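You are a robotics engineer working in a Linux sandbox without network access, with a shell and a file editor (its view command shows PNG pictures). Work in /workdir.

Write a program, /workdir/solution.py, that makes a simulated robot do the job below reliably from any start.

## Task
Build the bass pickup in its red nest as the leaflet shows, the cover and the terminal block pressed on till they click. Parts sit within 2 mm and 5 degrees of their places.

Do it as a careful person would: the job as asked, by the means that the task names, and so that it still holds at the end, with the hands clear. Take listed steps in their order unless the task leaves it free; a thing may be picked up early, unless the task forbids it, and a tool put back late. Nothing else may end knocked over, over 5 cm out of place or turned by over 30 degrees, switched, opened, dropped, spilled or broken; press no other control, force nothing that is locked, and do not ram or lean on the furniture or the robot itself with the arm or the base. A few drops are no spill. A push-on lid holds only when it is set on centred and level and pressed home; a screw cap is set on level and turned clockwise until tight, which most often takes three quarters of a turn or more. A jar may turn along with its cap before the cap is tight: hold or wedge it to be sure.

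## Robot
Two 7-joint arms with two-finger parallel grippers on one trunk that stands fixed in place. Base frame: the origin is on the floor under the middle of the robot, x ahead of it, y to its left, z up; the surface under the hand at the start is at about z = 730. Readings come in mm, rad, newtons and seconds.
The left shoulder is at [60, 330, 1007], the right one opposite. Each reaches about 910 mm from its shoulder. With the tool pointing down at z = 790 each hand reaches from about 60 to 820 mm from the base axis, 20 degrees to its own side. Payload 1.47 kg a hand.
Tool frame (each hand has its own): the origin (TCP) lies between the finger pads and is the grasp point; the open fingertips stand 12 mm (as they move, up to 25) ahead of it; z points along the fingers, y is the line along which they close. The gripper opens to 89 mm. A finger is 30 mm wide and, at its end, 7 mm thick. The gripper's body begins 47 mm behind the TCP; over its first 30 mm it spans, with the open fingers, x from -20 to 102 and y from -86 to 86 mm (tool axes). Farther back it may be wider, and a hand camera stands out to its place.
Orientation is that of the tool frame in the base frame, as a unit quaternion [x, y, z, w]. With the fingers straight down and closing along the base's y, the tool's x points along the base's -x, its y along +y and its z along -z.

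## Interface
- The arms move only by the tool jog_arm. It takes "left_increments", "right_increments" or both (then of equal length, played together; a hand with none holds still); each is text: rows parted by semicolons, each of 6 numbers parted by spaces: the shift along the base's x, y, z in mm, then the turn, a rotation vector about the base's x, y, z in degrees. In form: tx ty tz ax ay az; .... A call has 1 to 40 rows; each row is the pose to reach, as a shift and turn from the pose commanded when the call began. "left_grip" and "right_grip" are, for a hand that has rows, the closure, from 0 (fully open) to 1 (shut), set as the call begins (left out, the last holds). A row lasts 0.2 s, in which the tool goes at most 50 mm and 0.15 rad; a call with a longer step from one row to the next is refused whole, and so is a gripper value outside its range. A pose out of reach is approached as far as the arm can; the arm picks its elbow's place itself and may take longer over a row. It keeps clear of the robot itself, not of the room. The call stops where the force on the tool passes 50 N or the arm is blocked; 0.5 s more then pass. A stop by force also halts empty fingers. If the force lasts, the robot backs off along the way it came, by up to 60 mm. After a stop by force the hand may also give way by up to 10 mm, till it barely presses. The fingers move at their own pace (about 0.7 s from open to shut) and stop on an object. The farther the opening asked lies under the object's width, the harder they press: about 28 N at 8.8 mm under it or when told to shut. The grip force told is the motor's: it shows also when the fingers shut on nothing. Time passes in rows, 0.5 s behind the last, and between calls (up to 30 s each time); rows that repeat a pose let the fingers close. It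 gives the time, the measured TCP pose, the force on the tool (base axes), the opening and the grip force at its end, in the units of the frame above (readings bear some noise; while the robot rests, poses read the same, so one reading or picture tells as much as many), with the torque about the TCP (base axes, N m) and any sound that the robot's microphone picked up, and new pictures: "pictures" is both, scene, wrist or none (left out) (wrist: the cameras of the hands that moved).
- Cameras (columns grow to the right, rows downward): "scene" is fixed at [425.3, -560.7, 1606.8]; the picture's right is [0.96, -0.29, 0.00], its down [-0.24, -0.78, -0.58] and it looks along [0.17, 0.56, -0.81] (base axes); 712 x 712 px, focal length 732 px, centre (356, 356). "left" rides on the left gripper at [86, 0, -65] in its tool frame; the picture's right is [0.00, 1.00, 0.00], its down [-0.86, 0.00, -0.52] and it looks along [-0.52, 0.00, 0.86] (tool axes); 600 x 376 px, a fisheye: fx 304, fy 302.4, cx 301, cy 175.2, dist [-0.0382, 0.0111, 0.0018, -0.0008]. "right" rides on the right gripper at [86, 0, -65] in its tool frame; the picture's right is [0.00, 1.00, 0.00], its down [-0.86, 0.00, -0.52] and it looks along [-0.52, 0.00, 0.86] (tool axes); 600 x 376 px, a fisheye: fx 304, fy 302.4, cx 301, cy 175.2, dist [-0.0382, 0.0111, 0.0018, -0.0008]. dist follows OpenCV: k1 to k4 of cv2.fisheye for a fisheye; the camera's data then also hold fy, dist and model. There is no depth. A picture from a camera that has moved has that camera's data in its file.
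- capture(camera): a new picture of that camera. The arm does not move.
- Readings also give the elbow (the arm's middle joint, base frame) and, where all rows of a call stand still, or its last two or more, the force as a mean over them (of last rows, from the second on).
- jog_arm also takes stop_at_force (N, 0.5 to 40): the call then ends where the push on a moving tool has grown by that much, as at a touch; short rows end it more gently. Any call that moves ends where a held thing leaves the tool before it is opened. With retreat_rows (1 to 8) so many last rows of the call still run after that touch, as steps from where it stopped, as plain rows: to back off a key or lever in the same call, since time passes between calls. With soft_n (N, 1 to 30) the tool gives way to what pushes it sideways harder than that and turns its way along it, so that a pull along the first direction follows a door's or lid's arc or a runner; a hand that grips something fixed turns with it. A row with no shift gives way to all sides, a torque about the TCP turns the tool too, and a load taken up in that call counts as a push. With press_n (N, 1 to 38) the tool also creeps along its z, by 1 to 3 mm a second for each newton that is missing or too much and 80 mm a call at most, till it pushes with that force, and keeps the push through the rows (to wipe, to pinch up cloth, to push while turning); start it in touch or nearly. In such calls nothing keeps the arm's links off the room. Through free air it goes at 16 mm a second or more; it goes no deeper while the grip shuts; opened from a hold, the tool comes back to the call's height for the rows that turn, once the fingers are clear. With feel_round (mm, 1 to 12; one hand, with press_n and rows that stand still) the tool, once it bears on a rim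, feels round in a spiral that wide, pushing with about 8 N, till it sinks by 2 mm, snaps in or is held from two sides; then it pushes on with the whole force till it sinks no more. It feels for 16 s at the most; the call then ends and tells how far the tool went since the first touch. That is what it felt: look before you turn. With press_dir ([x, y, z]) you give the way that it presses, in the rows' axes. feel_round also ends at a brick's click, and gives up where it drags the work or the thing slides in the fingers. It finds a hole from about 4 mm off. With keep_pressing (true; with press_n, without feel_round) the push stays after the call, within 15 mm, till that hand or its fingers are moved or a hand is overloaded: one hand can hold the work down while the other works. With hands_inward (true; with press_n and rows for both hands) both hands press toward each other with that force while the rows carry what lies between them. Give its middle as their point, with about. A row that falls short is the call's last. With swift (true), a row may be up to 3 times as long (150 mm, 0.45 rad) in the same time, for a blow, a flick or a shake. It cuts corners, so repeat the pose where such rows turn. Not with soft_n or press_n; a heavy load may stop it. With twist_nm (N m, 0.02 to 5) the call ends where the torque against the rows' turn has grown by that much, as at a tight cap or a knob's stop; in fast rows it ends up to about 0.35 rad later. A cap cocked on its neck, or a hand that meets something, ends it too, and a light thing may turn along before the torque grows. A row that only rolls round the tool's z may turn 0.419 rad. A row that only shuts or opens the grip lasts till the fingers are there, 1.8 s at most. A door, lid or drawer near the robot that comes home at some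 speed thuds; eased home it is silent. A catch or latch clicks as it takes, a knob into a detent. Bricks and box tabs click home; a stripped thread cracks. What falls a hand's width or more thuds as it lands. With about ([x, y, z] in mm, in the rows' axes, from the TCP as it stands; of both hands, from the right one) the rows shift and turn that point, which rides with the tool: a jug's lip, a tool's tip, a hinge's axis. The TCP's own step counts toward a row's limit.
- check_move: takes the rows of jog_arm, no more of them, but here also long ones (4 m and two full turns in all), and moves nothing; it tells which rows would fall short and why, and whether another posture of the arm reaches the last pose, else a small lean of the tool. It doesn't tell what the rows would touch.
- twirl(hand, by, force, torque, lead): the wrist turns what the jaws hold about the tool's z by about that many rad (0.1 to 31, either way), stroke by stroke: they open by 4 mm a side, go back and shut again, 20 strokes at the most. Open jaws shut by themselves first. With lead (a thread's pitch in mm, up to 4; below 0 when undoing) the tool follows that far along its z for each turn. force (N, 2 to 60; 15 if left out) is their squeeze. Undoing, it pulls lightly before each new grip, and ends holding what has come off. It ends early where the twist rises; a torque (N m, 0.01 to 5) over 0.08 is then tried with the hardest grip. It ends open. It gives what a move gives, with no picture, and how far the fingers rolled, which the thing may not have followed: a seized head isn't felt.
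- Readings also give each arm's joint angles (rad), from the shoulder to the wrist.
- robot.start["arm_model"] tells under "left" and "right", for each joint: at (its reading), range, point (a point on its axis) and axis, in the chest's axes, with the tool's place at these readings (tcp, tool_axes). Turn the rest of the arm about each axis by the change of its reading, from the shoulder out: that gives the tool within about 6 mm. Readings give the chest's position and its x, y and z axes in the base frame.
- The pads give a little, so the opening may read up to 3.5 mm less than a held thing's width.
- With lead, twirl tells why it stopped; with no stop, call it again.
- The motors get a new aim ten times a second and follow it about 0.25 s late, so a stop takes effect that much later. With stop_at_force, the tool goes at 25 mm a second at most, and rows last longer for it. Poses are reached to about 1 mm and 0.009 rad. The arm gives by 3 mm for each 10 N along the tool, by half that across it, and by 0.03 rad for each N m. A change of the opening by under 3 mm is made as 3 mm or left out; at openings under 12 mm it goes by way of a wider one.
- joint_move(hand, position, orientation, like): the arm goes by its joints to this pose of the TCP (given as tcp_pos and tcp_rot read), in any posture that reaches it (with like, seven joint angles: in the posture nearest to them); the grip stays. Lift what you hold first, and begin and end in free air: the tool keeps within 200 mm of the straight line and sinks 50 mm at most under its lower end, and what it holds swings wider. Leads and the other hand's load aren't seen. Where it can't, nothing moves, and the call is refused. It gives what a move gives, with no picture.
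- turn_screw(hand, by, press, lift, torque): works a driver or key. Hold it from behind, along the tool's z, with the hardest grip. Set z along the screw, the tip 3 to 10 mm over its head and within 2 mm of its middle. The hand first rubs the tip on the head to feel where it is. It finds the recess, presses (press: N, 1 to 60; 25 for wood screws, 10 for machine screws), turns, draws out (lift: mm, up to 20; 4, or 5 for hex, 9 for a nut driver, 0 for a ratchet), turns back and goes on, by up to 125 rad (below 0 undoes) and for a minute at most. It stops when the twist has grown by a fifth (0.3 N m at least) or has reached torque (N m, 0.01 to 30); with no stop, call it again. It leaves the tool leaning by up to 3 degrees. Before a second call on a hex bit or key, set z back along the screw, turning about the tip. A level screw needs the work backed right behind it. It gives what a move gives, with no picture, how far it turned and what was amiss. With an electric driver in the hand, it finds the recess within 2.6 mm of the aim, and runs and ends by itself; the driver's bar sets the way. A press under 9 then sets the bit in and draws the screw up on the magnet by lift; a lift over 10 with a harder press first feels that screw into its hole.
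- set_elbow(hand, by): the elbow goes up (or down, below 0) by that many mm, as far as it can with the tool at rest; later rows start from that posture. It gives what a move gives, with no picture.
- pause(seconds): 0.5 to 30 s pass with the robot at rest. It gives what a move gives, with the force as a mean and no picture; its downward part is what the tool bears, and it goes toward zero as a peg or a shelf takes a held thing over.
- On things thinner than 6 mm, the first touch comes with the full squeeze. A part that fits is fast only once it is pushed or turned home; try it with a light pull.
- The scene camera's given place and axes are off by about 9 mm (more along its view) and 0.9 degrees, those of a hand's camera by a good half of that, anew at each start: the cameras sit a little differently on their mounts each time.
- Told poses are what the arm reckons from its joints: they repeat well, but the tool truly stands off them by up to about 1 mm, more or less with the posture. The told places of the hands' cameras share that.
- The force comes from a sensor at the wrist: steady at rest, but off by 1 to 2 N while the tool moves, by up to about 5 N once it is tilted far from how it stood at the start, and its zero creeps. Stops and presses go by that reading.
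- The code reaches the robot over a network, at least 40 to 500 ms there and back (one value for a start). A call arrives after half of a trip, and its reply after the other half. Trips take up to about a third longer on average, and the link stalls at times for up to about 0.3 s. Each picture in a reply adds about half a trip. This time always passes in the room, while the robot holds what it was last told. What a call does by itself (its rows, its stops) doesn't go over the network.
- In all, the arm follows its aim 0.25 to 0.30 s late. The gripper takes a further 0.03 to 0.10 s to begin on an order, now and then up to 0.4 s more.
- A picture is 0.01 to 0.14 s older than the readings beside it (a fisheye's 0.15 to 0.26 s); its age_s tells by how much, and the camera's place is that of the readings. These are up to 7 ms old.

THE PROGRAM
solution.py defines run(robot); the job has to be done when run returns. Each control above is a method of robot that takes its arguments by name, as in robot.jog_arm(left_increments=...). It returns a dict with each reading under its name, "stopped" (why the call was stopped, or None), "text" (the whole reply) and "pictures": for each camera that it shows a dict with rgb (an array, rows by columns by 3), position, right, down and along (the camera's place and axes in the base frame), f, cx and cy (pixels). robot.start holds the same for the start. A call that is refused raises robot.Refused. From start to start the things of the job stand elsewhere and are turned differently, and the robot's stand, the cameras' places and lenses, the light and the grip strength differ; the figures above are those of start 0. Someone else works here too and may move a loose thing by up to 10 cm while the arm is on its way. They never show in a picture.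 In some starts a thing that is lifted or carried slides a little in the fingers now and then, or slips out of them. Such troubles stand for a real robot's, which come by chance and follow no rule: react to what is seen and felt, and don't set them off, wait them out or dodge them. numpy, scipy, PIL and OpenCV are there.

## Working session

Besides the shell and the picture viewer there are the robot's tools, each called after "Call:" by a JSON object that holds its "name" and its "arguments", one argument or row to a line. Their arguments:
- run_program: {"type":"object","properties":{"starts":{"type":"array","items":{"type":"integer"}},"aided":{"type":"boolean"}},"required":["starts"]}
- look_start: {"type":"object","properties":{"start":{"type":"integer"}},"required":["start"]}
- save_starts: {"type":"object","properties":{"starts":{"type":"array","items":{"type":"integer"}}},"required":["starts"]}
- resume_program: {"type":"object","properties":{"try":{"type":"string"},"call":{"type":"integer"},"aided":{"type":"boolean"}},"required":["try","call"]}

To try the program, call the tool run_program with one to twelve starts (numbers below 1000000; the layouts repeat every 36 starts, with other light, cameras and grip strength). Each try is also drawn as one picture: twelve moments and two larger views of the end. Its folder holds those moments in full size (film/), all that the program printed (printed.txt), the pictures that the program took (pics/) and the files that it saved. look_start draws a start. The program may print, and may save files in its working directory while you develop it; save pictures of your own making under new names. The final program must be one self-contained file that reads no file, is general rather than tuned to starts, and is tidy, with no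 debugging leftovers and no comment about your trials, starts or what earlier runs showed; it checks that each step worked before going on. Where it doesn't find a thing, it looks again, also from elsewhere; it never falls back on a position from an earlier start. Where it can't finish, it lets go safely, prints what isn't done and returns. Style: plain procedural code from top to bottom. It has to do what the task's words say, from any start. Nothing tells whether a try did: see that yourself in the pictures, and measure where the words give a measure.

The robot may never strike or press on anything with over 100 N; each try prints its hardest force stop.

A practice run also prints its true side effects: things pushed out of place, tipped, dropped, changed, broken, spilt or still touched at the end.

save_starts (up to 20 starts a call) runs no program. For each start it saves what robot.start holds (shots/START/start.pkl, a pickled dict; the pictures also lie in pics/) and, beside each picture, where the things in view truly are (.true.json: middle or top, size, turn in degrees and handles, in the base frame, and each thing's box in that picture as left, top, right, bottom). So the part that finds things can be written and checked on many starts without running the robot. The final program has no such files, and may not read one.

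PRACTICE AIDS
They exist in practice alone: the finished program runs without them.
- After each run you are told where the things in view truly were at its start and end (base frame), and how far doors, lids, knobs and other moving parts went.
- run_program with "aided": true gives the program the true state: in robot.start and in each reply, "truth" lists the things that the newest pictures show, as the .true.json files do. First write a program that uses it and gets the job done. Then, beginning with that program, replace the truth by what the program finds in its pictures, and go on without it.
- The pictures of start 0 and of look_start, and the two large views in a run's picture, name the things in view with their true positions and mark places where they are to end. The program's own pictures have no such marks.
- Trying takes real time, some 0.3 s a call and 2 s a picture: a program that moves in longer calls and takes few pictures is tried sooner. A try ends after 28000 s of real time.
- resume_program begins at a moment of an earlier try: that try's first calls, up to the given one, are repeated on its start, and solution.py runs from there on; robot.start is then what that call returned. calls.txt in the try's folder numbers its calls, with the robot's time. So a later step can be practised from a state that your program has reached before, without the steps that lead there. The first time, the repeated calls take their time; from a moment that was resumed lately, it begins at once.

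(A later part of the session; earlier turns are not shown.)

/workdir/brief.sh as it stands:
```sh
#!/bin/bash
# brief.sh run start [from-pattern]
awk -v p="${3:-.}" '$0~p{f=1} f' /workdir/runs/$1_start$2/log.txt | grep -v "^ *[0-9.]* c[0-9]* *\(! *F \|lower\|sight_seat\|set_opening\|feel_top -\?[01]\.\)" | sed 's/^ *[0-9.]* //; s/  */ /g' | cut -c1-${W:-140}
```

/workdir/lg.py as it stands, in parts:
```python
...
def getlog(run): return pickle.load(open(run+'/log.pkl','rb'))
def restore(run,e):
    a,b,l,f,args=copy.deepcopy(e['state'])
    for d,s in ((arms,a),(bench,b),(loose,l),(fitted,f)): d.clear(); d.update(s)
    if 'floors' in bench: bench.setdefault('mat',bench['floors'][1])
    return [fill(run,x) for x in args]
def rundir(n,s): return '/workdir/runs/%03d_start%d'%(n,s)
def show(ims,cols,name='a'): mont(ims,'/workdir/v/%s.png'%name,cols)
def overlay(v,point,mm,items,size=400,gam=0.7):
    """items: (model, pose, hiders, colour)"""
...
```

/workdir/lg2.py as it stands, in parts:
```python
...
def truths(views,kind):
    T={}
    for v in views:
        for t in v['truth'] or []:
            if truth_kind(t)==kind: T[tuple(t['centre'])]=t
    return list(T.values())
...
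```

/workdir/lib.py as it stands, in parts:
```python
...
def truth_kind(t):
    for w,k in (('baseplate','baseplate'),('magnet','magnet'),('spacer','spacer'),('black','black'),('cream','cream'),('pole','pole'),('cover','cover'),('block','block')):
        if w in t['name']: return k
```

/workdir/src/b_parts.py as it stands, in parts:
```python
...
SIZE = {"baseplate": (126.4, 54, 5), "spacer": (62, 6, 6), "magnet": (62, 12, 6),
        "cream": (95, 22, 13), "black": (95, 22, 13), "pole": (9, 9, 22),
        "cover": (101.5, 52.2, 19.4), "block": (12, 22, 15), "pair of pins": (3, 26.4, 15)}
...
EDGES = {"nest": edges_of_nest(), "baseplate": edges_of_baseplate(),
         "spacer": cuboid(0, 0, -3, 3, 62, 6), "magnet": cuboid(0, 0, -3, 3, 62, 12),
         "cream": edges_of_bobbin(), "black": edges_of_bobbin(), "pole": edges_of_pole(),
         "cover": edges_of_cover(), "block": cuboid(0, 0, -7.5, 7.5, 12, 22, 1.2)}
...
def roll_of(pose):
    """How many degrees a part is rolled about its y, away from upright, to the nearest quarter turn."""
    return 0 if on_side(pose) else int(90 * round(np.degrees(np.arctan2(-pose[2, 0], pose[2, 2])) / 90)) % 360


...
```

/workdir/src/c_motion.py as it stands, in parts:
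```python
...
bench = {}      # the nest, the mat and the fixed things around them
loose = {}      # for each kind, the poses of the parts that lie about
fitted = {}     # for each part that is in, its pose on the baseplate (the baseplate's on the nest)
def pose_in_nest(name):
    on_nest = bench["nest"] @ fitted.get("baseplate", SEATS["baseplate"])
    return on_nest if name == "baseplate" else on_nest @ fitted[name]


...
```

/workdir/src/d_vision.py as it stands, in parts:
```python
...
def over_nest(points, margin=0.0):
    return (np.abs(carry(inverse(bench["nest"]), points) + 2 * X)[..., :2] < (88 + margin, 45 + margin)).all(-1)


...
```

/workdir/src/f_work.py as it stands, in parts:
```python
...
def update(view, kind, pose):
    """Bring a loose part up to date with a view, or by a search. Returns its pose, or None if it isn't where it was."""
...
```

View /workdir/runs/032_start297/film.png

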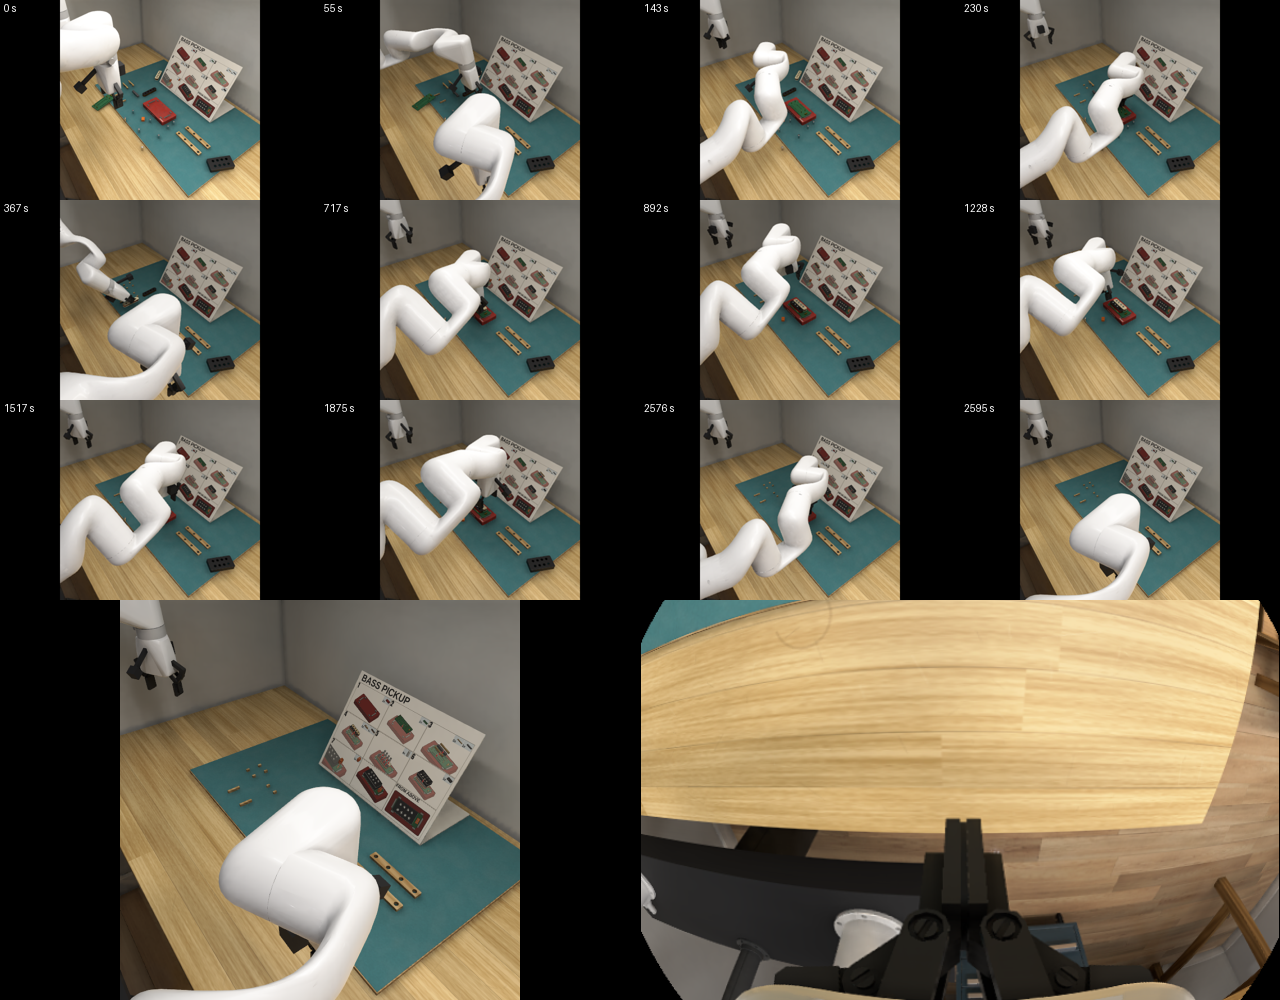

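```bash
cd /workdir && cat > t108.py <<'EOF'
exec(open('/workdir/lg2.py').read())
d=rundir(32,297); LOGS=getlog(d); ims=[]
for e in LOGS:
    if e['fn']=='examine' and e['call'] in (256,260):
        v,k,g=restore(d,e); T=truths([v],'pole'); print(e['call'],g[:3,3],[ (t['centre'],t.get('size')) for t in T if t['centre'][2]<770], [p[:3,3] for p in loose['pole']])
        ims+=[v['rgb'][...,::-1].copy(), cv2.resize(overlay(v,g[:3,3],45,[(EDGES['pole'],g,None,(0,255,255))],376),(376,376))]
    if e['fn']=='judge' and e['call']==259:
        V=restore(d,e)[0]; P=e['result'][1]
        ims+=[overlay(v,P[:3,3],30,[(EDGES['pole'],P,None,(0,255,255))],376) for v in V]
print([ (e['call'],e['state'][4][1][:3,3]) for e in LOGS if e['fn']=='take' and e['state'][4][0]=='pole'])
show(ims,4)
EOF
python3 t108.py; grep "map_parts" runs/032_start297/log.txt | cut -c1-520; W=120 ./brief.sh 032 297 "install pole 7" | grep -v "judge\|plan pole" | tail -32
```

```text
256 [458.5  128.   741.09] [([531.0, -28.0, 751.0], [9.0, 9.0, 22.0])] [array([458.5 , 128.  , 741.09]), array([530.13, -26.67, 751.09])]
260 [530.88 -45.08 748.18] [([531.0, -28.0, 751.0], [9.0, 9.0, 22.0])] [array([530.88, -45.08, 748.18]), array([530.13, -26.67, 751.09])]
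[(167, array([ 599.83, -213.01,  751.09])), (183, array([ 624.26, -109.18,  751.09])), (196, array([ 707.6 , -186.3 ,  751.09])), (209, array([ 667.58, -192.66,  751.09])), (222, array([588.89,  -4.96, 751.09])), (235, array([ 546.49, -129.23,  751.09])), (248, array([ 506.71, -218.92,  741.09])), (343, array([694.33, -54.29, 795.18])), (379, array([681.06, -21.05, 785.22])), (454, array([710.17, -17.62, 776.8 ])), (562, array([ 669.31, -123.08,  774.41])), (636, array([531.29, -28.42, 751.09]))]
  55.1 c14 map_parts baseplate:[506 166 741] block:[604 -75 745]L cream:[894 193 747] cover:[ 718 -472  750] magnet:[678 115 751] spacer:[668 214 751],[708 214 751] black:[753  86 747] pole:[ 600 -212  751],[ 625 -109  751],[ 708 -186  751],[ 667 -193  751],[590  -6 751],[ 548 -128  751],[ 506 -217  741],[458 128 741]
c636 take pole right tilt -0 cost 2.1 drop 3.7 open 19 seat True w 9.2 
c637 sight_held pole #637 [ 0.72 -0.02 0.09 -0. 0.03 0. ] 0.78
c637 sight_held pole #637 [ 0.72 -0.02 0.09 -0. 0.03 0. ] 0.78
c638 sight_held pole #638 [0.73 0.02 0.05 0. 0.05 0. ] 0.67
c640 feel_in pole 8 True [ 0.2 -0.05 2.21] drop 3.7
c643 sight_fitted pole 8 #643 [ 0.02 0.13 -0.51 0. 0. 0. ] 0.74
c643 install pole 8 True ==========
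c644 examine cover #644 [ 718.93 -473.15 749.79] d[ 1.38 -0.92 0. ] lean 0
c649 take cover right tilt -0 cost 0.2 drop 0.0 open 62 seat True w 51.2 
c650 sight_held cover #650 [ 0.64 -0.09 0.11 -0.64 0.16 0.08] 0.66
c650 sight_held cover #650 [ 0.64 -0.09 0.11 -0.64 0.16 0.08] 0.66
c651 sight_held cover #651 [ 0.71 -0.09 0.04 -0.65 0.13 0.12] 0.68
c653 feel_in cover True [-0.11 -0.02 0.19] drop 0.0
c659 ! {'heard': 'snap'} F [-4.4 -2.3 22.9] w 34.4
c660 ! the held thing left the tool F [0. 0.8 0.7] w 33.2
c660 press_home cover True
c660 install cover True ==========
c661 examine block #661 [604.01 -74.9 745.52] d[0.15 0.3 0.93] lean 90
c662 examine block #662 [603.72 -74.74 745.63] d[-0.28 0.16 0.11] lean 90
c667 take block right tilt -22 cost 11.1 drop 0.0 open 32 seat False w 22.0 
c668 sight_held block #668 [-0.91 0. -0.39 0. -0.11 -0.27] 0.63
c673 set_down block True
c674 examine block #674 [579. 50.07 747.41] d[-1.22 0.3 -0.1 ] lean 0
c679 take block right tilt 0 cost 0.5 drop 0.0 open 32 seat True w 22.0 
c680 sight_held block #680 [ 0.13 -0. 0.14 0.01 0.16 -0.27] 0.57
c680 sight_held block #680 [ 0.13 -0. 0.14 0.01 0.16 -0.27] 0.57
c681 sight_held block #681 [ 0.72 0. 0.03 -0. 0.07 0.07] 0.55
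c683 feel_in block True [0.41 0.23 0.73] drop 0.0
c689 ! {'heard': 'snap'} F [-9.1 -4.2 21.6] w 0.0
c690 press_home block True
c690 install block True ==========
c691 cpu 223 elbow (595.0, 15) nest [702.78 -77.17 762.09]
```

View /workdir/v/a.png

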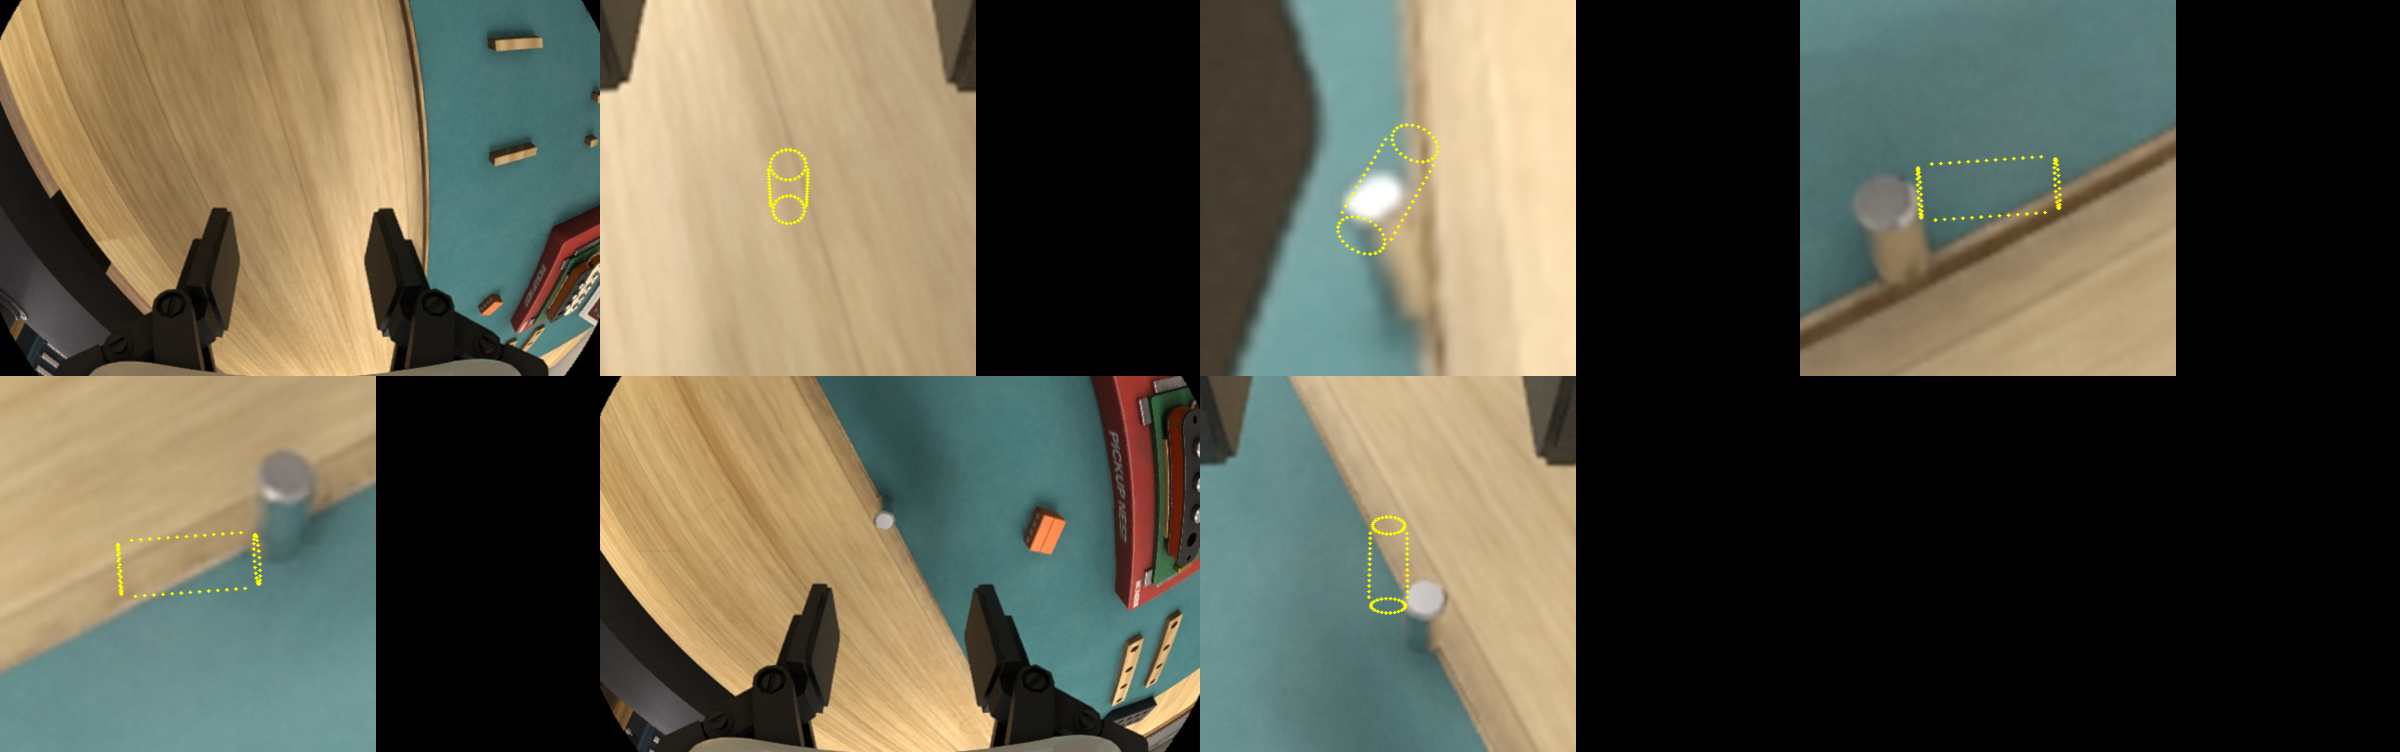

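```bash
cd /workdir && cat > t109.py <<'EOF'
exec(open('/workdir/lg2.py').read())
import collections
rows=[]
for d in sorted(glob.glob('/workdir/runs/0*_start*')):
    if not os.path.exists(d+'/log.pkl') or int(d.split('/')[-1][:3])<20: continue
    for i,e in enumerate(getlog(d)):
        if e['fn']=='judge':
            a=e['state'][4]; k=a[1]; m,P=e['result']
            T=[t for v in a[0] for t in (v.get('truth') or []) if truth_kind(t)==k]
            if not any(v.get('truth') for v in a[0]): continue
            A,B,Lo,F,_=e['state']; bench.update(B); fitted.clear(); fitted.update(F)
            T=[t for t in T if all(np.linalg.norm(pose_in_nest(n)[:3,3]-t['centre'])>2.5 for n in F)]
            dist=min([np.linalg.norm(P[:3,3]-t['centre']) for t in T]+[99])
            rows.append((d,i,k,m,dist,bool(over_nest(P[:3,3],6)),roll_of(P)))
pickle.dump(rows,open('judge_rows.pkl','wb'))
for k in SIZE:
    for on in (0,1):
        R=[r for r in rows if r[2]==k and r[5]==on]
        if R:
            t=sorted(r[3] for r in R if r[4]<6); f=sorted((r[3] for r in R if r[4]>=6 and r[3]>0.45),reverse=True)
            print(k,'nest' if on else 'mat','true n=%d'%len(t),np.round(t[:12],2),'false n=%d'%sum(r[4]>=6 for r in R),np.round(f[:24],2))
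EOF
python3 t109.py; cat drops.py dp1.py | head -70
```

```text
baseplate mat true n=0 [] false n=23 [1.27 1.27 1.24 1.23 1.2  1.2  1.14 1.13 1.08 1.03 1.02 1.01 0.99 0.99 0.97 0.96 0.95 0.94 0.88 0.88 0.85]
baseplate nest true n=0 [] false n=7 [1.24 1.19 1.19 1.15 1.03 1.03 1.01]
spacer mat true n=81 [0.   0.78 0.79 0.87 0.87 0.88 0.88 0.9  0.91 0.91 0.92 0.92] false n=46 [0.92 0.86 0.85 0.8  0.79 0.74 0.72 0.71 0.71 0.71 0.68 0.68 0.67 0.67 0.67 0.67 0.65 0.63 0.62 0.61 0.6  0.57 0.57 0.54]
spacer nest true n=38 [0.75 0.76 0.77 0.79 0.82 0.89 0.9  0.92 0.92 0.94 0.95 0.96] false n=51 [1.43 1.18 1.14 1.13 1.1  1.09 1.09 1.08 0.97 0.86 0.85 0.83 0.53]
magnet mat true n=15 [0.62 0.78 0.81 0.84 0.84 0.85 0.92 0.96 0.96 0.97 1.   1.1 ] false n=1 []
magnet nest true n=16 [0.79 0.79 0.79 0.79 0.82 0.82 0.82 0.84 0.85 0.89 0.9  0.97] false n=0 []
cream mat true n=51 [0.   0.45 0.52 0.55 0.63 0.64 0.67 0.69 0.7  0.75 0.77 0.8 ] false n=10 []
cream nest true n=5 [0.45 0.87 0.9  0.94 0.97] false n=4 []
black mat true n=30 [0.39 0.46 0.49 0.52 0.52 0.53 0.54 0.62 0.62 0.68 0.7  0.74] false n=6 [0.56 0.54 0.52 0.49 0.46]
black nest true n=17 [0.63 0.67 0.67 0.68 0.71 0.73 0.76 0.78 0.79 0.79 0.83 0.83] false n=22 [0.88 0.82 0.79 0.52]
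pole mat true n=22 [0.   0.   0.   0.   0.   0.   0.   0.   0.   0.   0.   0.55] false n=63 [0.75 0.72 0.66 0.65 0.65 0.63 0.62 0.54 0.51 0.51 0.51 0.49 0.47 0.47 0.47]
pole nest true n=0 [] false n=172 [1.9  1.64 1.59 1.11 0.98 0.93 0.92 0.82 0.75 0.72 0.7  0.66 0.66 0.64 0.63 0.62 0.62 0.61 0.61 0.6  0.58 0.58 0.57 0.57]
cover mat true n=8 [0.85 0.88 0.89 0.91 0.99 1.   1.1  1.12] false n=0 []
block mat true n=45 [0. 0. 0. 0. 0. 0. 0. 0. 0. 0. 0. 0.] false n=3 []
block nest true n=0 [] false n=15 []


# ---- development only: let parts fall on purpose to exercise the recovery
DROPS = {'todo': None}
_travel0, _install0 = travel, install
def install(name):
    if DROPS['todo'] is None:
        DROPS['rng'] = np.random.default_rng(int(abs(bench['nest'][:3, 3].sum()) * 1e4) % 100000)
    DROPS['todo'] = DROP_PLAN.get(name, 0)
    if name == STOP_AT: raise RuntimeError('test ends')
    return _install0(name)
def travel(hand, goal, opening=None, load=(), look=False):
    if not load or not DROPS['todo'] or np.linalg.norm(goal[:2, 3] - bench['nest'][:2, 3]) > 80:
        return _travel0(hand, goal, opening, load, look)
    DROPS['todo'] -= 1
    width = arms[hand]['width']
    rows = safe_route(hand, goal, hand_boxes(width, width) + list(load))
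    far = [np.linalg.norm(r[:2, 3] - goal[:2, 3]) for r in rows]
    at = DROPS['rng'].uniform(0, 120)
    k = max(1, next(i for i, d in enumerate(far) if d <= at))
    reply = jog(hand, rows[:k])
    if reply['stopped']: return reply
    here = aim(hand); share = DROPS['rng'].uniform(0, 1)
    mid = frame(here[:3, 3] + share * (rows[k][:3, 3] - here[:3, 3]), here[:3, :3]) if k < len(rows) else here
    jog(hand, [mid] + between(mid, rows[min(k + 1, len(rows) - 1)], 30)[:3], width + 10)
    _p('DROP at %s' % tool(hand)[:3, 3])
    jog(hand, between(aim(hand), raised(aim(hand), 12), 6))
    reply = jog(hand, [aim(hand)] * 2, 0)
    reply['view'] = None
    return reply
DROP_PLAN = {'baseplate': 1, 'spacer 1': 1, 'spacer 2': 1, 'magnet': 1, 'cream bobbin': 1, 'black bobbin': 1}
STOP_AT = 'pole 1'
```

```bash
cd /workdir && wc -l src/*.py && cat mk.sh && cat src/e_planning.py
```

```text
   195 src/a_geometry.py
   132 src/b_parts.py
   280 src/c_motion.py
   688 src/d_vision.py
   291 src/e_planning.py
   452 src/f_work.py
  2038 total
#!/bin/bash
# mk.sh [extra files]: build solution.py
cd /workdir; cat src/*.py "$@" > solution.py; python3 -m pyflakes solution.py 2>/dev/null | head; python3 -c "compile(open('solution.py').read(),'s','exec')"; wc -l solution.py


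# ---------------------------------------------------------------- planning a move

# How far the fingertips may reach down a part's side, the deepest first.
DEPTHS = {"baseplate": (4.2,), "spacer": (4.5, 4.0), "magnet": (4.5, 3.3), "cream": (10, 7, 4.5),
          "black": (10, 7, 4.5), "pole": (8.2, 12, 16), "cover": (14, 9), "block": (10.5, 8.5, 6.5),
          "pair of pins": (11,)}
SEAT_TILTS = (0, 7, 14, 20, 26, 33, -7, -14)
TILTS = SEAT_TILTS + (40, 46, -20, -27)
FLIP_TILTS = (48, 52, 56, -22, -26, -30, -34)
SKEWS = (-15, 15, -30, 30, -45, 45)
# Tipped about its length by this much, a slim part falls onto its face when it is let go.
TOPPLING = {"spacer": 34, "magnet": 52, "cream": 52, "black": 52}


def may_fall_short(kind):
    """How far short of their depth the floor may stop the fingertips."""
    return 2.4 if kind == "baseplate" else 0.8


def snug_opening(width):
    return max(width + 4.5, 12.5)


def on_fingertips(spin, tilt, opening):
    """The tool frame that has the lowest edge of the fingertips at the origin."""
    return turn(Z, spin) @ turn(Y, tilt) @ DOWN @ shift(15 * np.sign(tilt), 0, -fingertip(opening))


def grasps(kind, pose, tilts, crosswise=False, at_end=False):
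    """The ways to hold a part that lies as in this pose: costs, tool frames in the part's frame, and its width.

    A positive tilt leans the hand so that its camera rises."""
    rest = inverse(lying(pose)) @ turn(Z, 90 * crosswise)
    length, width, height = np.abs(rest[:3, :3].T) @ SIZE[kind]
    face = np.stack(np.meshgrid(np.arange(0.5 - length / 2, length / 2), [0],
                                np.arange(0.25 - height / 2, height / 2, 0.5)), -1).reshape(-1, 3)
    if kind == "pole":
        face = face[np.abs(face[:, 2 if roll_of(pose) else 0]) < 1.3]
    farthest, step = (16, 8) if length > 30 else (14, 2) if length >= 10 else (12 if crosswise else 8, 4)
    offsets = length / 2 - np.array([8, 14, 20]) if at_end else range(-farthest, farthest + 1, step)
    found = []
    for tilt in tilts:
        slope = abs(np.sin(np.radians(tilt)))
        for depth in (d for d in DEPTHS[kind] if d < height):
            anchor = min(15, 0.4 * depth / max(slope, 1e-3))
            for offset in offsets:
                hold = (shift(offset, 0, height / 2 - depth + anchor * slope) @ turn(Y, tilt) @ DOWN
                        @ shift(np.sign(tilt) * (15 - anchor), 0, -fingertip(width)))
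                on_pad = carry(inverse(hold), face)
                on_pad = (np.abs(on_pad[:, 0]) < 15) & (on_pad[:, 2] < fingertip(width))
                if on_pad.sum() >= 16:
                    cost = (60 / on_pad.sum() + abs(face[on_pad, 0].mean()) / 6 + abs(offset) / 20
                            + (tilt / 12) ** 2 * (1 if tilt > 0 else 2))
                    found += [(cost, rest @ hold), (cost, rest @ turn(Z, 180) @ hold)]
    return np.array([cost for cost, _ in found]), np.array([hold for _, hold in found]), width


def skewed(take, width, skew):
    """A tool frame turned about the upright through the middle of its pads' grip."""
    pads = frame(carry(take, (-15 * np.clip(2 * take[2, 0], -1, 1), 0, fingertip(width))))
    return pads @ turn(Z, skew) @ inverse(pads) @ take


def take_cost(hand, takes):
    """Strain, turning from where the hand is, and a penalty near grasps that have failed."""
    def angle_from(other):
        return np.degrees(np.arccos(np.clip((np.sum(takes[..., :3, :3] * other[:3, :3], (-1, -2)) - 1) / 2, -1, 1)))

    cost = np.maximum(strain(hand, takes), strain(hand, raised(takes, 40)))
    cost = cost + angle_from(tool(hand)) / 200 + (0 if hand == session.get("hand") else 0.6)
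    for failed in session["failed"]:
        near = np.linalg.norm(takes[..., :3, 3] - failed[:3, 3], axis=-1) + angle_from(failed)
        cost = cost + 6 * np.exp(-near / 8)
    return cost


def best_move(kind, pose, ways, goals, goal_costs, slide, skew=0):
    """The cheapest way for one hand to take a part and let it go at most `slide` above one of the goals.

    With a skew, the jaws come down at that angle to the part and turn it as they shut."""
    costs, holds, width = ways
    rest, best = obstacles(but=pose), {"cost": np.inf}
    if not len(goals) or not len(holds):
        return best
    wide = width / np.cos(np.radians(skew)) + 36 * abs(np.tan(np.radians(skew))) + 10
    openings = (min(wide, FULL_OPEN),) * 2 if skew else (wide, snug_opening(width))
    spins = spins_of(kind)[:12] if kind == "pole" and not roll_of(pose) else np.array([frame()])
    takes = (pose @ spins)[None] @ holds[:, None]
    if skew:
        takes = np.array([[skewed(take, width, skew)] for take in takes[:, 0]])
        squared = raised(takes[:, 0] @ np.linalg.inv(holds), 2)
        costs = np.where(lift_needed(squared, SOLIDS[kind], rest[2:]) > 0, np.inf, costs + abs(skew) / 5)
    take_costs = np.array([take_cost(hand, takes) for hand in HANDS]) + costs[:, None]
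    bounds = take_costs.min(2)
    for h, g in zip(*np.unravel_index(np.argsort(bounds, axis=None), bounds.shape)):
        if bounds[h, g] + goal_costs.min() >= best["cost"]:
            break
        puts = goals @ holds[g]
        put_costs = goal_costs + np.maximum(strain(HANDS[h], puts), strain(HANDS[h], raised(puts, 25)))
        if bounds[h, g] + put_costs.min() >= best["cost"]:
            continue
        lifts = np.array([lift_needed(takes[g], hand_boxes(width, opening), rest[2:]) for opening in openings])
        short = np.maximum(lift_needed(takes[g], hand_boxes(width, width + 2), bench["floors"]) + 0.4, 0)
        options = np.where((lifts < -0.4) & (short <= may_fall_short(kind)),
                           take_costs[h, g] + 2 * short + [[0], [2]], np.inf)
        o, s = np.unravel_index(options.argmin(), options.shape)
        keep = np.flatnonzero(options[o, s] + put_costs < best["cost"])
        if not len(keep):
            continue
        drops = np.maximum(lift_needed(puts[keep], hand_boxes(width, snug_opening(width)), rest) + 0.4, 0)
        totals = np.where(drops <= slide, options[o, s] + put_costs[keep] + drops * 2 / (slide + 1), np.inf)
        k = totals.argmin()
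        if totals[k] < best["cost"]:
            best = {"cost": totals[k], "hand": HANDS[h], "take": takes[g, s], "up": resting(kind, pose)[0][:3, 2],
                    "opening": openings[o], "grasp": holds[g], "width": width,
                    "goal": goals[keep[k]], "drop": drops[k], "seat": False}
    return best


def seat_of(name):
    return (bench["nest"] if name == "baseplate" else pose_in_nest("baseplate")) @ SEATS[name]


def free_spots(name, pose, roll):
    """Poses on the bare mat, with their costs, from which the next move of a part with this roll is easy."""
    kind = kind_of(name)
    level = bench["nest"][2, 3] - NEST_HEIGHT
    rest = obstacles(but=pose)
    points = level_grid((420, 720, -320, 321), level + 4, 10.0).reshape(-1, 3)
    room = np.minimum(gap_to(points, rest[2:]), bare_around(points))
    awkward = np.maximum(45 - room, 0) / 10 + np.hypot(points[:, 0] - 520, points[:, 1] / 2) / 80
    chosen = []
    for k in np.argsort(np.where(room > 20, awkward, np.inf))[:np.sum(room > 20)]:
        if len(chosen) < 40 and all(np.linalg.norm(points[k] - points[j]) > 28 for j in chosen):
            chosen.append(k)
    rolled = turn(Y, roll)
    goals = np.array([shift(*points[k, :2], level + half_height(kind, rolled)) @ turn(Z, yaw) @ rolled
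                      for k in chosen for yaw in range(0, 360, 30)]).reshape(-1, 4, 4)
    seat = seat_of(name)
    hands = HANDS if roll else [min(HANDS, key=lambda hand: np.linalg.norm(to_shoulder(hand, seat @ DOWN)))]
    hold_costs, holds, width = grasps(kind, rolled, (52,) if roll else (0,))
    onward = np.full(len(goals), np.inf)
    for hold in [hold for hold in holds[np.argsort(hold_costs)] if (turn(Y, max(roll - 90, 0)) @ hold)[2, 2] < 0][:2]:
        clear = lift_needed(goals @ hold, hand_boxes(width, width + 14), rest) < 0
        onward = np.minimum(onward, np.where(clear, np.min([strain(hand, goals @ hold) for hand in hands], 0), np.inf))
    corners = corners_of(kind) @ goals[:, :3, :3].transpose(0, 2, 1) + goals[:, None, :3, 3]
    free = (bare_around(corners).min(1) > 2) & (lift_needed(goals, moved(frame(), SOLIDS[kind][:1], 5), rest[2:]) < 0)
    costs = np.repeat(awkward[chosen], 12) + onward + np.where(free, 0, np.inf)
    return goals[np.isfinite(costs)], costs[np.isfinite(costs)]


def laid(kind, spots, tipped):
    """The poses that a part has when it is tipped at these spots, where it would stand upright."""
    return raised(spots @ tipped, half_height(kind, tipped) - SIZE[kind][2] / 2)


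def plan_righting(name, pose):
    """A move that topples a slim part from its side onto a face, or else brings it where there is room for that."""
    kind, by_ends = kind_of(name), kind_of(name) == "spacer"
    spots, costs = free_spots(name, pose, 0)
    moves = [best_move(kind, way, grasps(kind, way, SEAT_TILTS, by_ends),
                       laid(kind, spots, turn(X, TOPPLING[kind] * np.sign(way[2, 1]))), costs, 2.0)
             for way in (pose, pose @ turn(X, 180))]
    elsewhere = costs + 20 * (np.linalg.norm(spots[:, :2, 3] - pose[:2, 3], axis=1) < 40)
    moves.append(best_move(kind, pose, grasps(kind, pose, TILTS), laid(kind, spots, lying(pose)), elsewhere + 30, 2.0))
    move = min(moves, key=lambda move: move["cost"])
    return move if np.isfinite(move["cost"]) else None


def plan_from(name, pose):
    """The next move for a part: to its seat if a hand can do that well, else to a better pose on the mat."""
    kind, roll = kind_of(name), roll_of(pose)
    if on_side(pose):
        return plan_righting(name, pose)
    if roll:
        goals, costs = free_spots(name, pose, roll - 90)
        short = goals @ turn(Y, 12 if kind == "block" else 7)
        short[:, 2, 3] += 1.0
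        onward = best_move(kind, pose, grasps(kind, pose, FLIP_TILTS), np.concatenate([goals, short]),
                           np.r_[costs, costs + 2], 3.0 if kind == "block" else 1.5)
        if np.isfinite(onward["cost"]):
            return onward
    else:
        seats = seat_of(name) @ spins_of(kind)
        onward = best_move(kind, pose, grasps(kind, pose, SEAT_TILTS), seats, np.zeros(len(seats)), SLIDE[kind])
        onward["seat"] = True
        if onward["cost"] < 10:
            return onward
    usual, (goals, costs) = grasps(kind, pose, TILTS), free_spots(name, pose, roll)
    moves = [best_move(kind, pose, usual, goals, costs + 3, 1.0), onward]
    if min(move["cost"] for move in moves) > 15:
        if kind in ("block", *BARS):
            moves.append(best_move(kind, pose, grasps(kind, pose, TILTS, True), goals, costs + 3, 1.0))
        if kind == "baseplate":
            hold_costs, holds, width = grasps("pair of pins", pose, TILTS)
            by_pins = [(hold_costs, shift(MIDDLE + end, 0, 10) @ holds, width) for end in (PIN, -PIN)]
            moves += [best_move(kind, pose, ways, goals, costs + 3, 1.0) for ways in by_pins]
        if is_slim(kind):
            moves += [best_move(kind, pose, usual, goals, costs + 3, 1.0, skew) for skew in SKEWS]
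    if min(move["cost"] for move in moves) > 30 and is_slim(kind):
        at_end = grasps(kind, pose, TILTS + (52, 56), at_end=True)
        moves += [best_move(kind, pose, at_end, goals, costs + 8, 1.0, skew) for skew in (0, *SKEWS)]
    move = min(moves, key=lambda move: move["cost"])
    return move if np.isfinite(move["cost"]) else None


def plan_by_ends(name, pose):
    """A move that lifts a bar off the nest by its ends, which works even when it is wedged in a pocket; or None."""
    kind, lie = kind_of(name), lying(pose)
    if abs(pose[2, 0]) < 0.12:
        pose = frame(pose[:3, 3]) @ turn(Z, heading(pose[:3, 0])) @ lie
    if gap_to(pose[None, :3, 3], moved(pose_in_nest("baseplate"), SOLIDS["baseplate"][:1]))[0] < 2.5:
        pose = raised(pose, max(seat_of(name)[2, 3] + 1 - pose[2, 3], 0))
    spots, costs = free_spots(name, pose, 0)
    move = best_move(kind, pose, grasps(kind, pose, TILTS, True), laid(kind, spots, lie), costs, 1.0)
    return move if move["cost"] < 9 else None


def plan(name, pose):
    """The next move for a part, or None. The jaws can square a slim part that is tipped about its length."""
    kind = kind_of(name)
    if not is_slim(kind):
        return plan_from(name, pose)
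    rest, _ = resting(kind, pose)
    bank = np.degrees(np.arctan2(rest[2, 1], rest[2, 2]))
    squared = pose @ turn(X, -bank)
    move = plan_by_ends(name, squared) if kind in BARS and over_nest(pose[:3, 3]) else None
    if move is None and abs(bank) > 15 and kind != "spacer":
        move = plan_from(name, pose)
    return move or plan_from(name, squared)


def plan_aside(name, move, held, origin):
    """A pose on the mat at which a hand can let go of the part that it holds; at worst, the one that it came from."""
    goals, costs = free_spots(name, None, 0)
    goals, costs = np.concatenate([goals, [origin]]), np.r_[costs, 30]
    puts = goals @ inverse(held)
    drops = lift_needed(puts, hand_boxes(move["width"], move["width"] + 12), obstacles())
    return goals[np.argmin(costs + np.minimum(strain(move["hand"], puts), 99) + 10 * np.maximum(drops, 0))]


def in_the_way(name, pose):
    """The name of another loose part without which this one could be grasped, or None. It becomes next of its kind."""
    for kind, other in {kind_of(other): other for other in reversed(missing())}.items():
        poses = loose[kind]
        for near in (near for near in poses if kind != kind_of(name) and np.linalg.norm((near - pose)[:2, 3]) < 130):
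            rest = loose[kind] = others(kind, near)
            freed = plan(name, pose)
            loose[kind] = poses
            if freed and plan(other, near):
                loose[kind] = [near, *rest]
                return other
    return None


def plan_push(name, pose):
    """A hand, and the frames between which its shut fingertips shove a part to where it can be grasped; or None."""
    kind, rest, shut = kind_of(name), obstacles(), hand_boxes(0, 0)
    fixed, body = bench["leaflet"] + bench["racks"] + assembly(), moved(frame(), SOLIDS[kind][:1], -1.5)
    rested, sizes = resting(kind, pose)
    ways = np.array(list(product((4, 12), (0, 4, -4), range(0, 360, 90), (0, 15, 30))))
    ends = list(product((15, -15), (8, -8), [fingertip(0)]))
    fingers = np.array([shift(-carry(finger, ends)[:, 0].max(), aside) @ finger
                        for _, aside, spin, tilt in ways for finger in [on_fingertips(spin, tilt, 0)]])
    backs = np.array([shift(-back) for back in ways[:, 0]])
    best = (np.inf, None)
    for length, quarter in product((10, 20, 40, 65, 95, 125), range(4)):
        facing = frame(pose[:3, 3]) @ turn(Z, heading(rested[:3, 1]) - 90 + 90 * quarter)
        behind = facing @ shift(-sizes[quarter % 2] / 2)
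        starts, touching = behind @ backs @ fingers, behind @ fingers
        steps = np.array([frame(facing[:3, 0] * length * part) for part in np.linspace(0, 1, 7)[1:]])
        path = steps @ pose
        bumps = [lift_needed(path, body, boxes).max() for boxes in (rest[2:], fixed)]
        falls = on_mat(pose[:3, 3]) and not on_mat(path[-1][:3, 3], 25)
        cost = np.maximum([*bumps, falls], 0) @ (0.5, 3, 20) + length / 20 + length * facing[0, 0] / 60
        if cost >= best[0]:
            continue
        blocked = np.max([lift_needed(starts, shut, rest + moved(pose, SOLIDS[kind], 1.0)),
                          *[lift_needed(step @ touching, shut, rest) for step in steps]], 0) > 0
        costs = np.array([take_cost(hand, starts) + strain(hand, steps[-1] @ touching) for hand in HANDS])
        costs = np.where(blocked, np.inf, costs + cost + np.abs(ways) @ (0.1, 0.2, 0, 0.1))
        if costs.min() < best[0]:
            h, k = np.unravel_index(costs.argmin(), costs.shape)
            onward = [plan(name, frame(facing[:3, 0] * miss) @ path[-1]) for miss in (-3, 3)]
            cramped = max(25 - gap_to(carry(path[-1], corners_of(kind)), rest[2:]).min(), 0) / 4
            cost = costs.min() + sum(min(move["cost"], 30) / 5 if move else 15 + cramped for move in onward)
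            if cost < best[0]:
                best = (cost, (HANDS[h], starts[k], steps[-1] @ touching[k]))
    return best[1]
```

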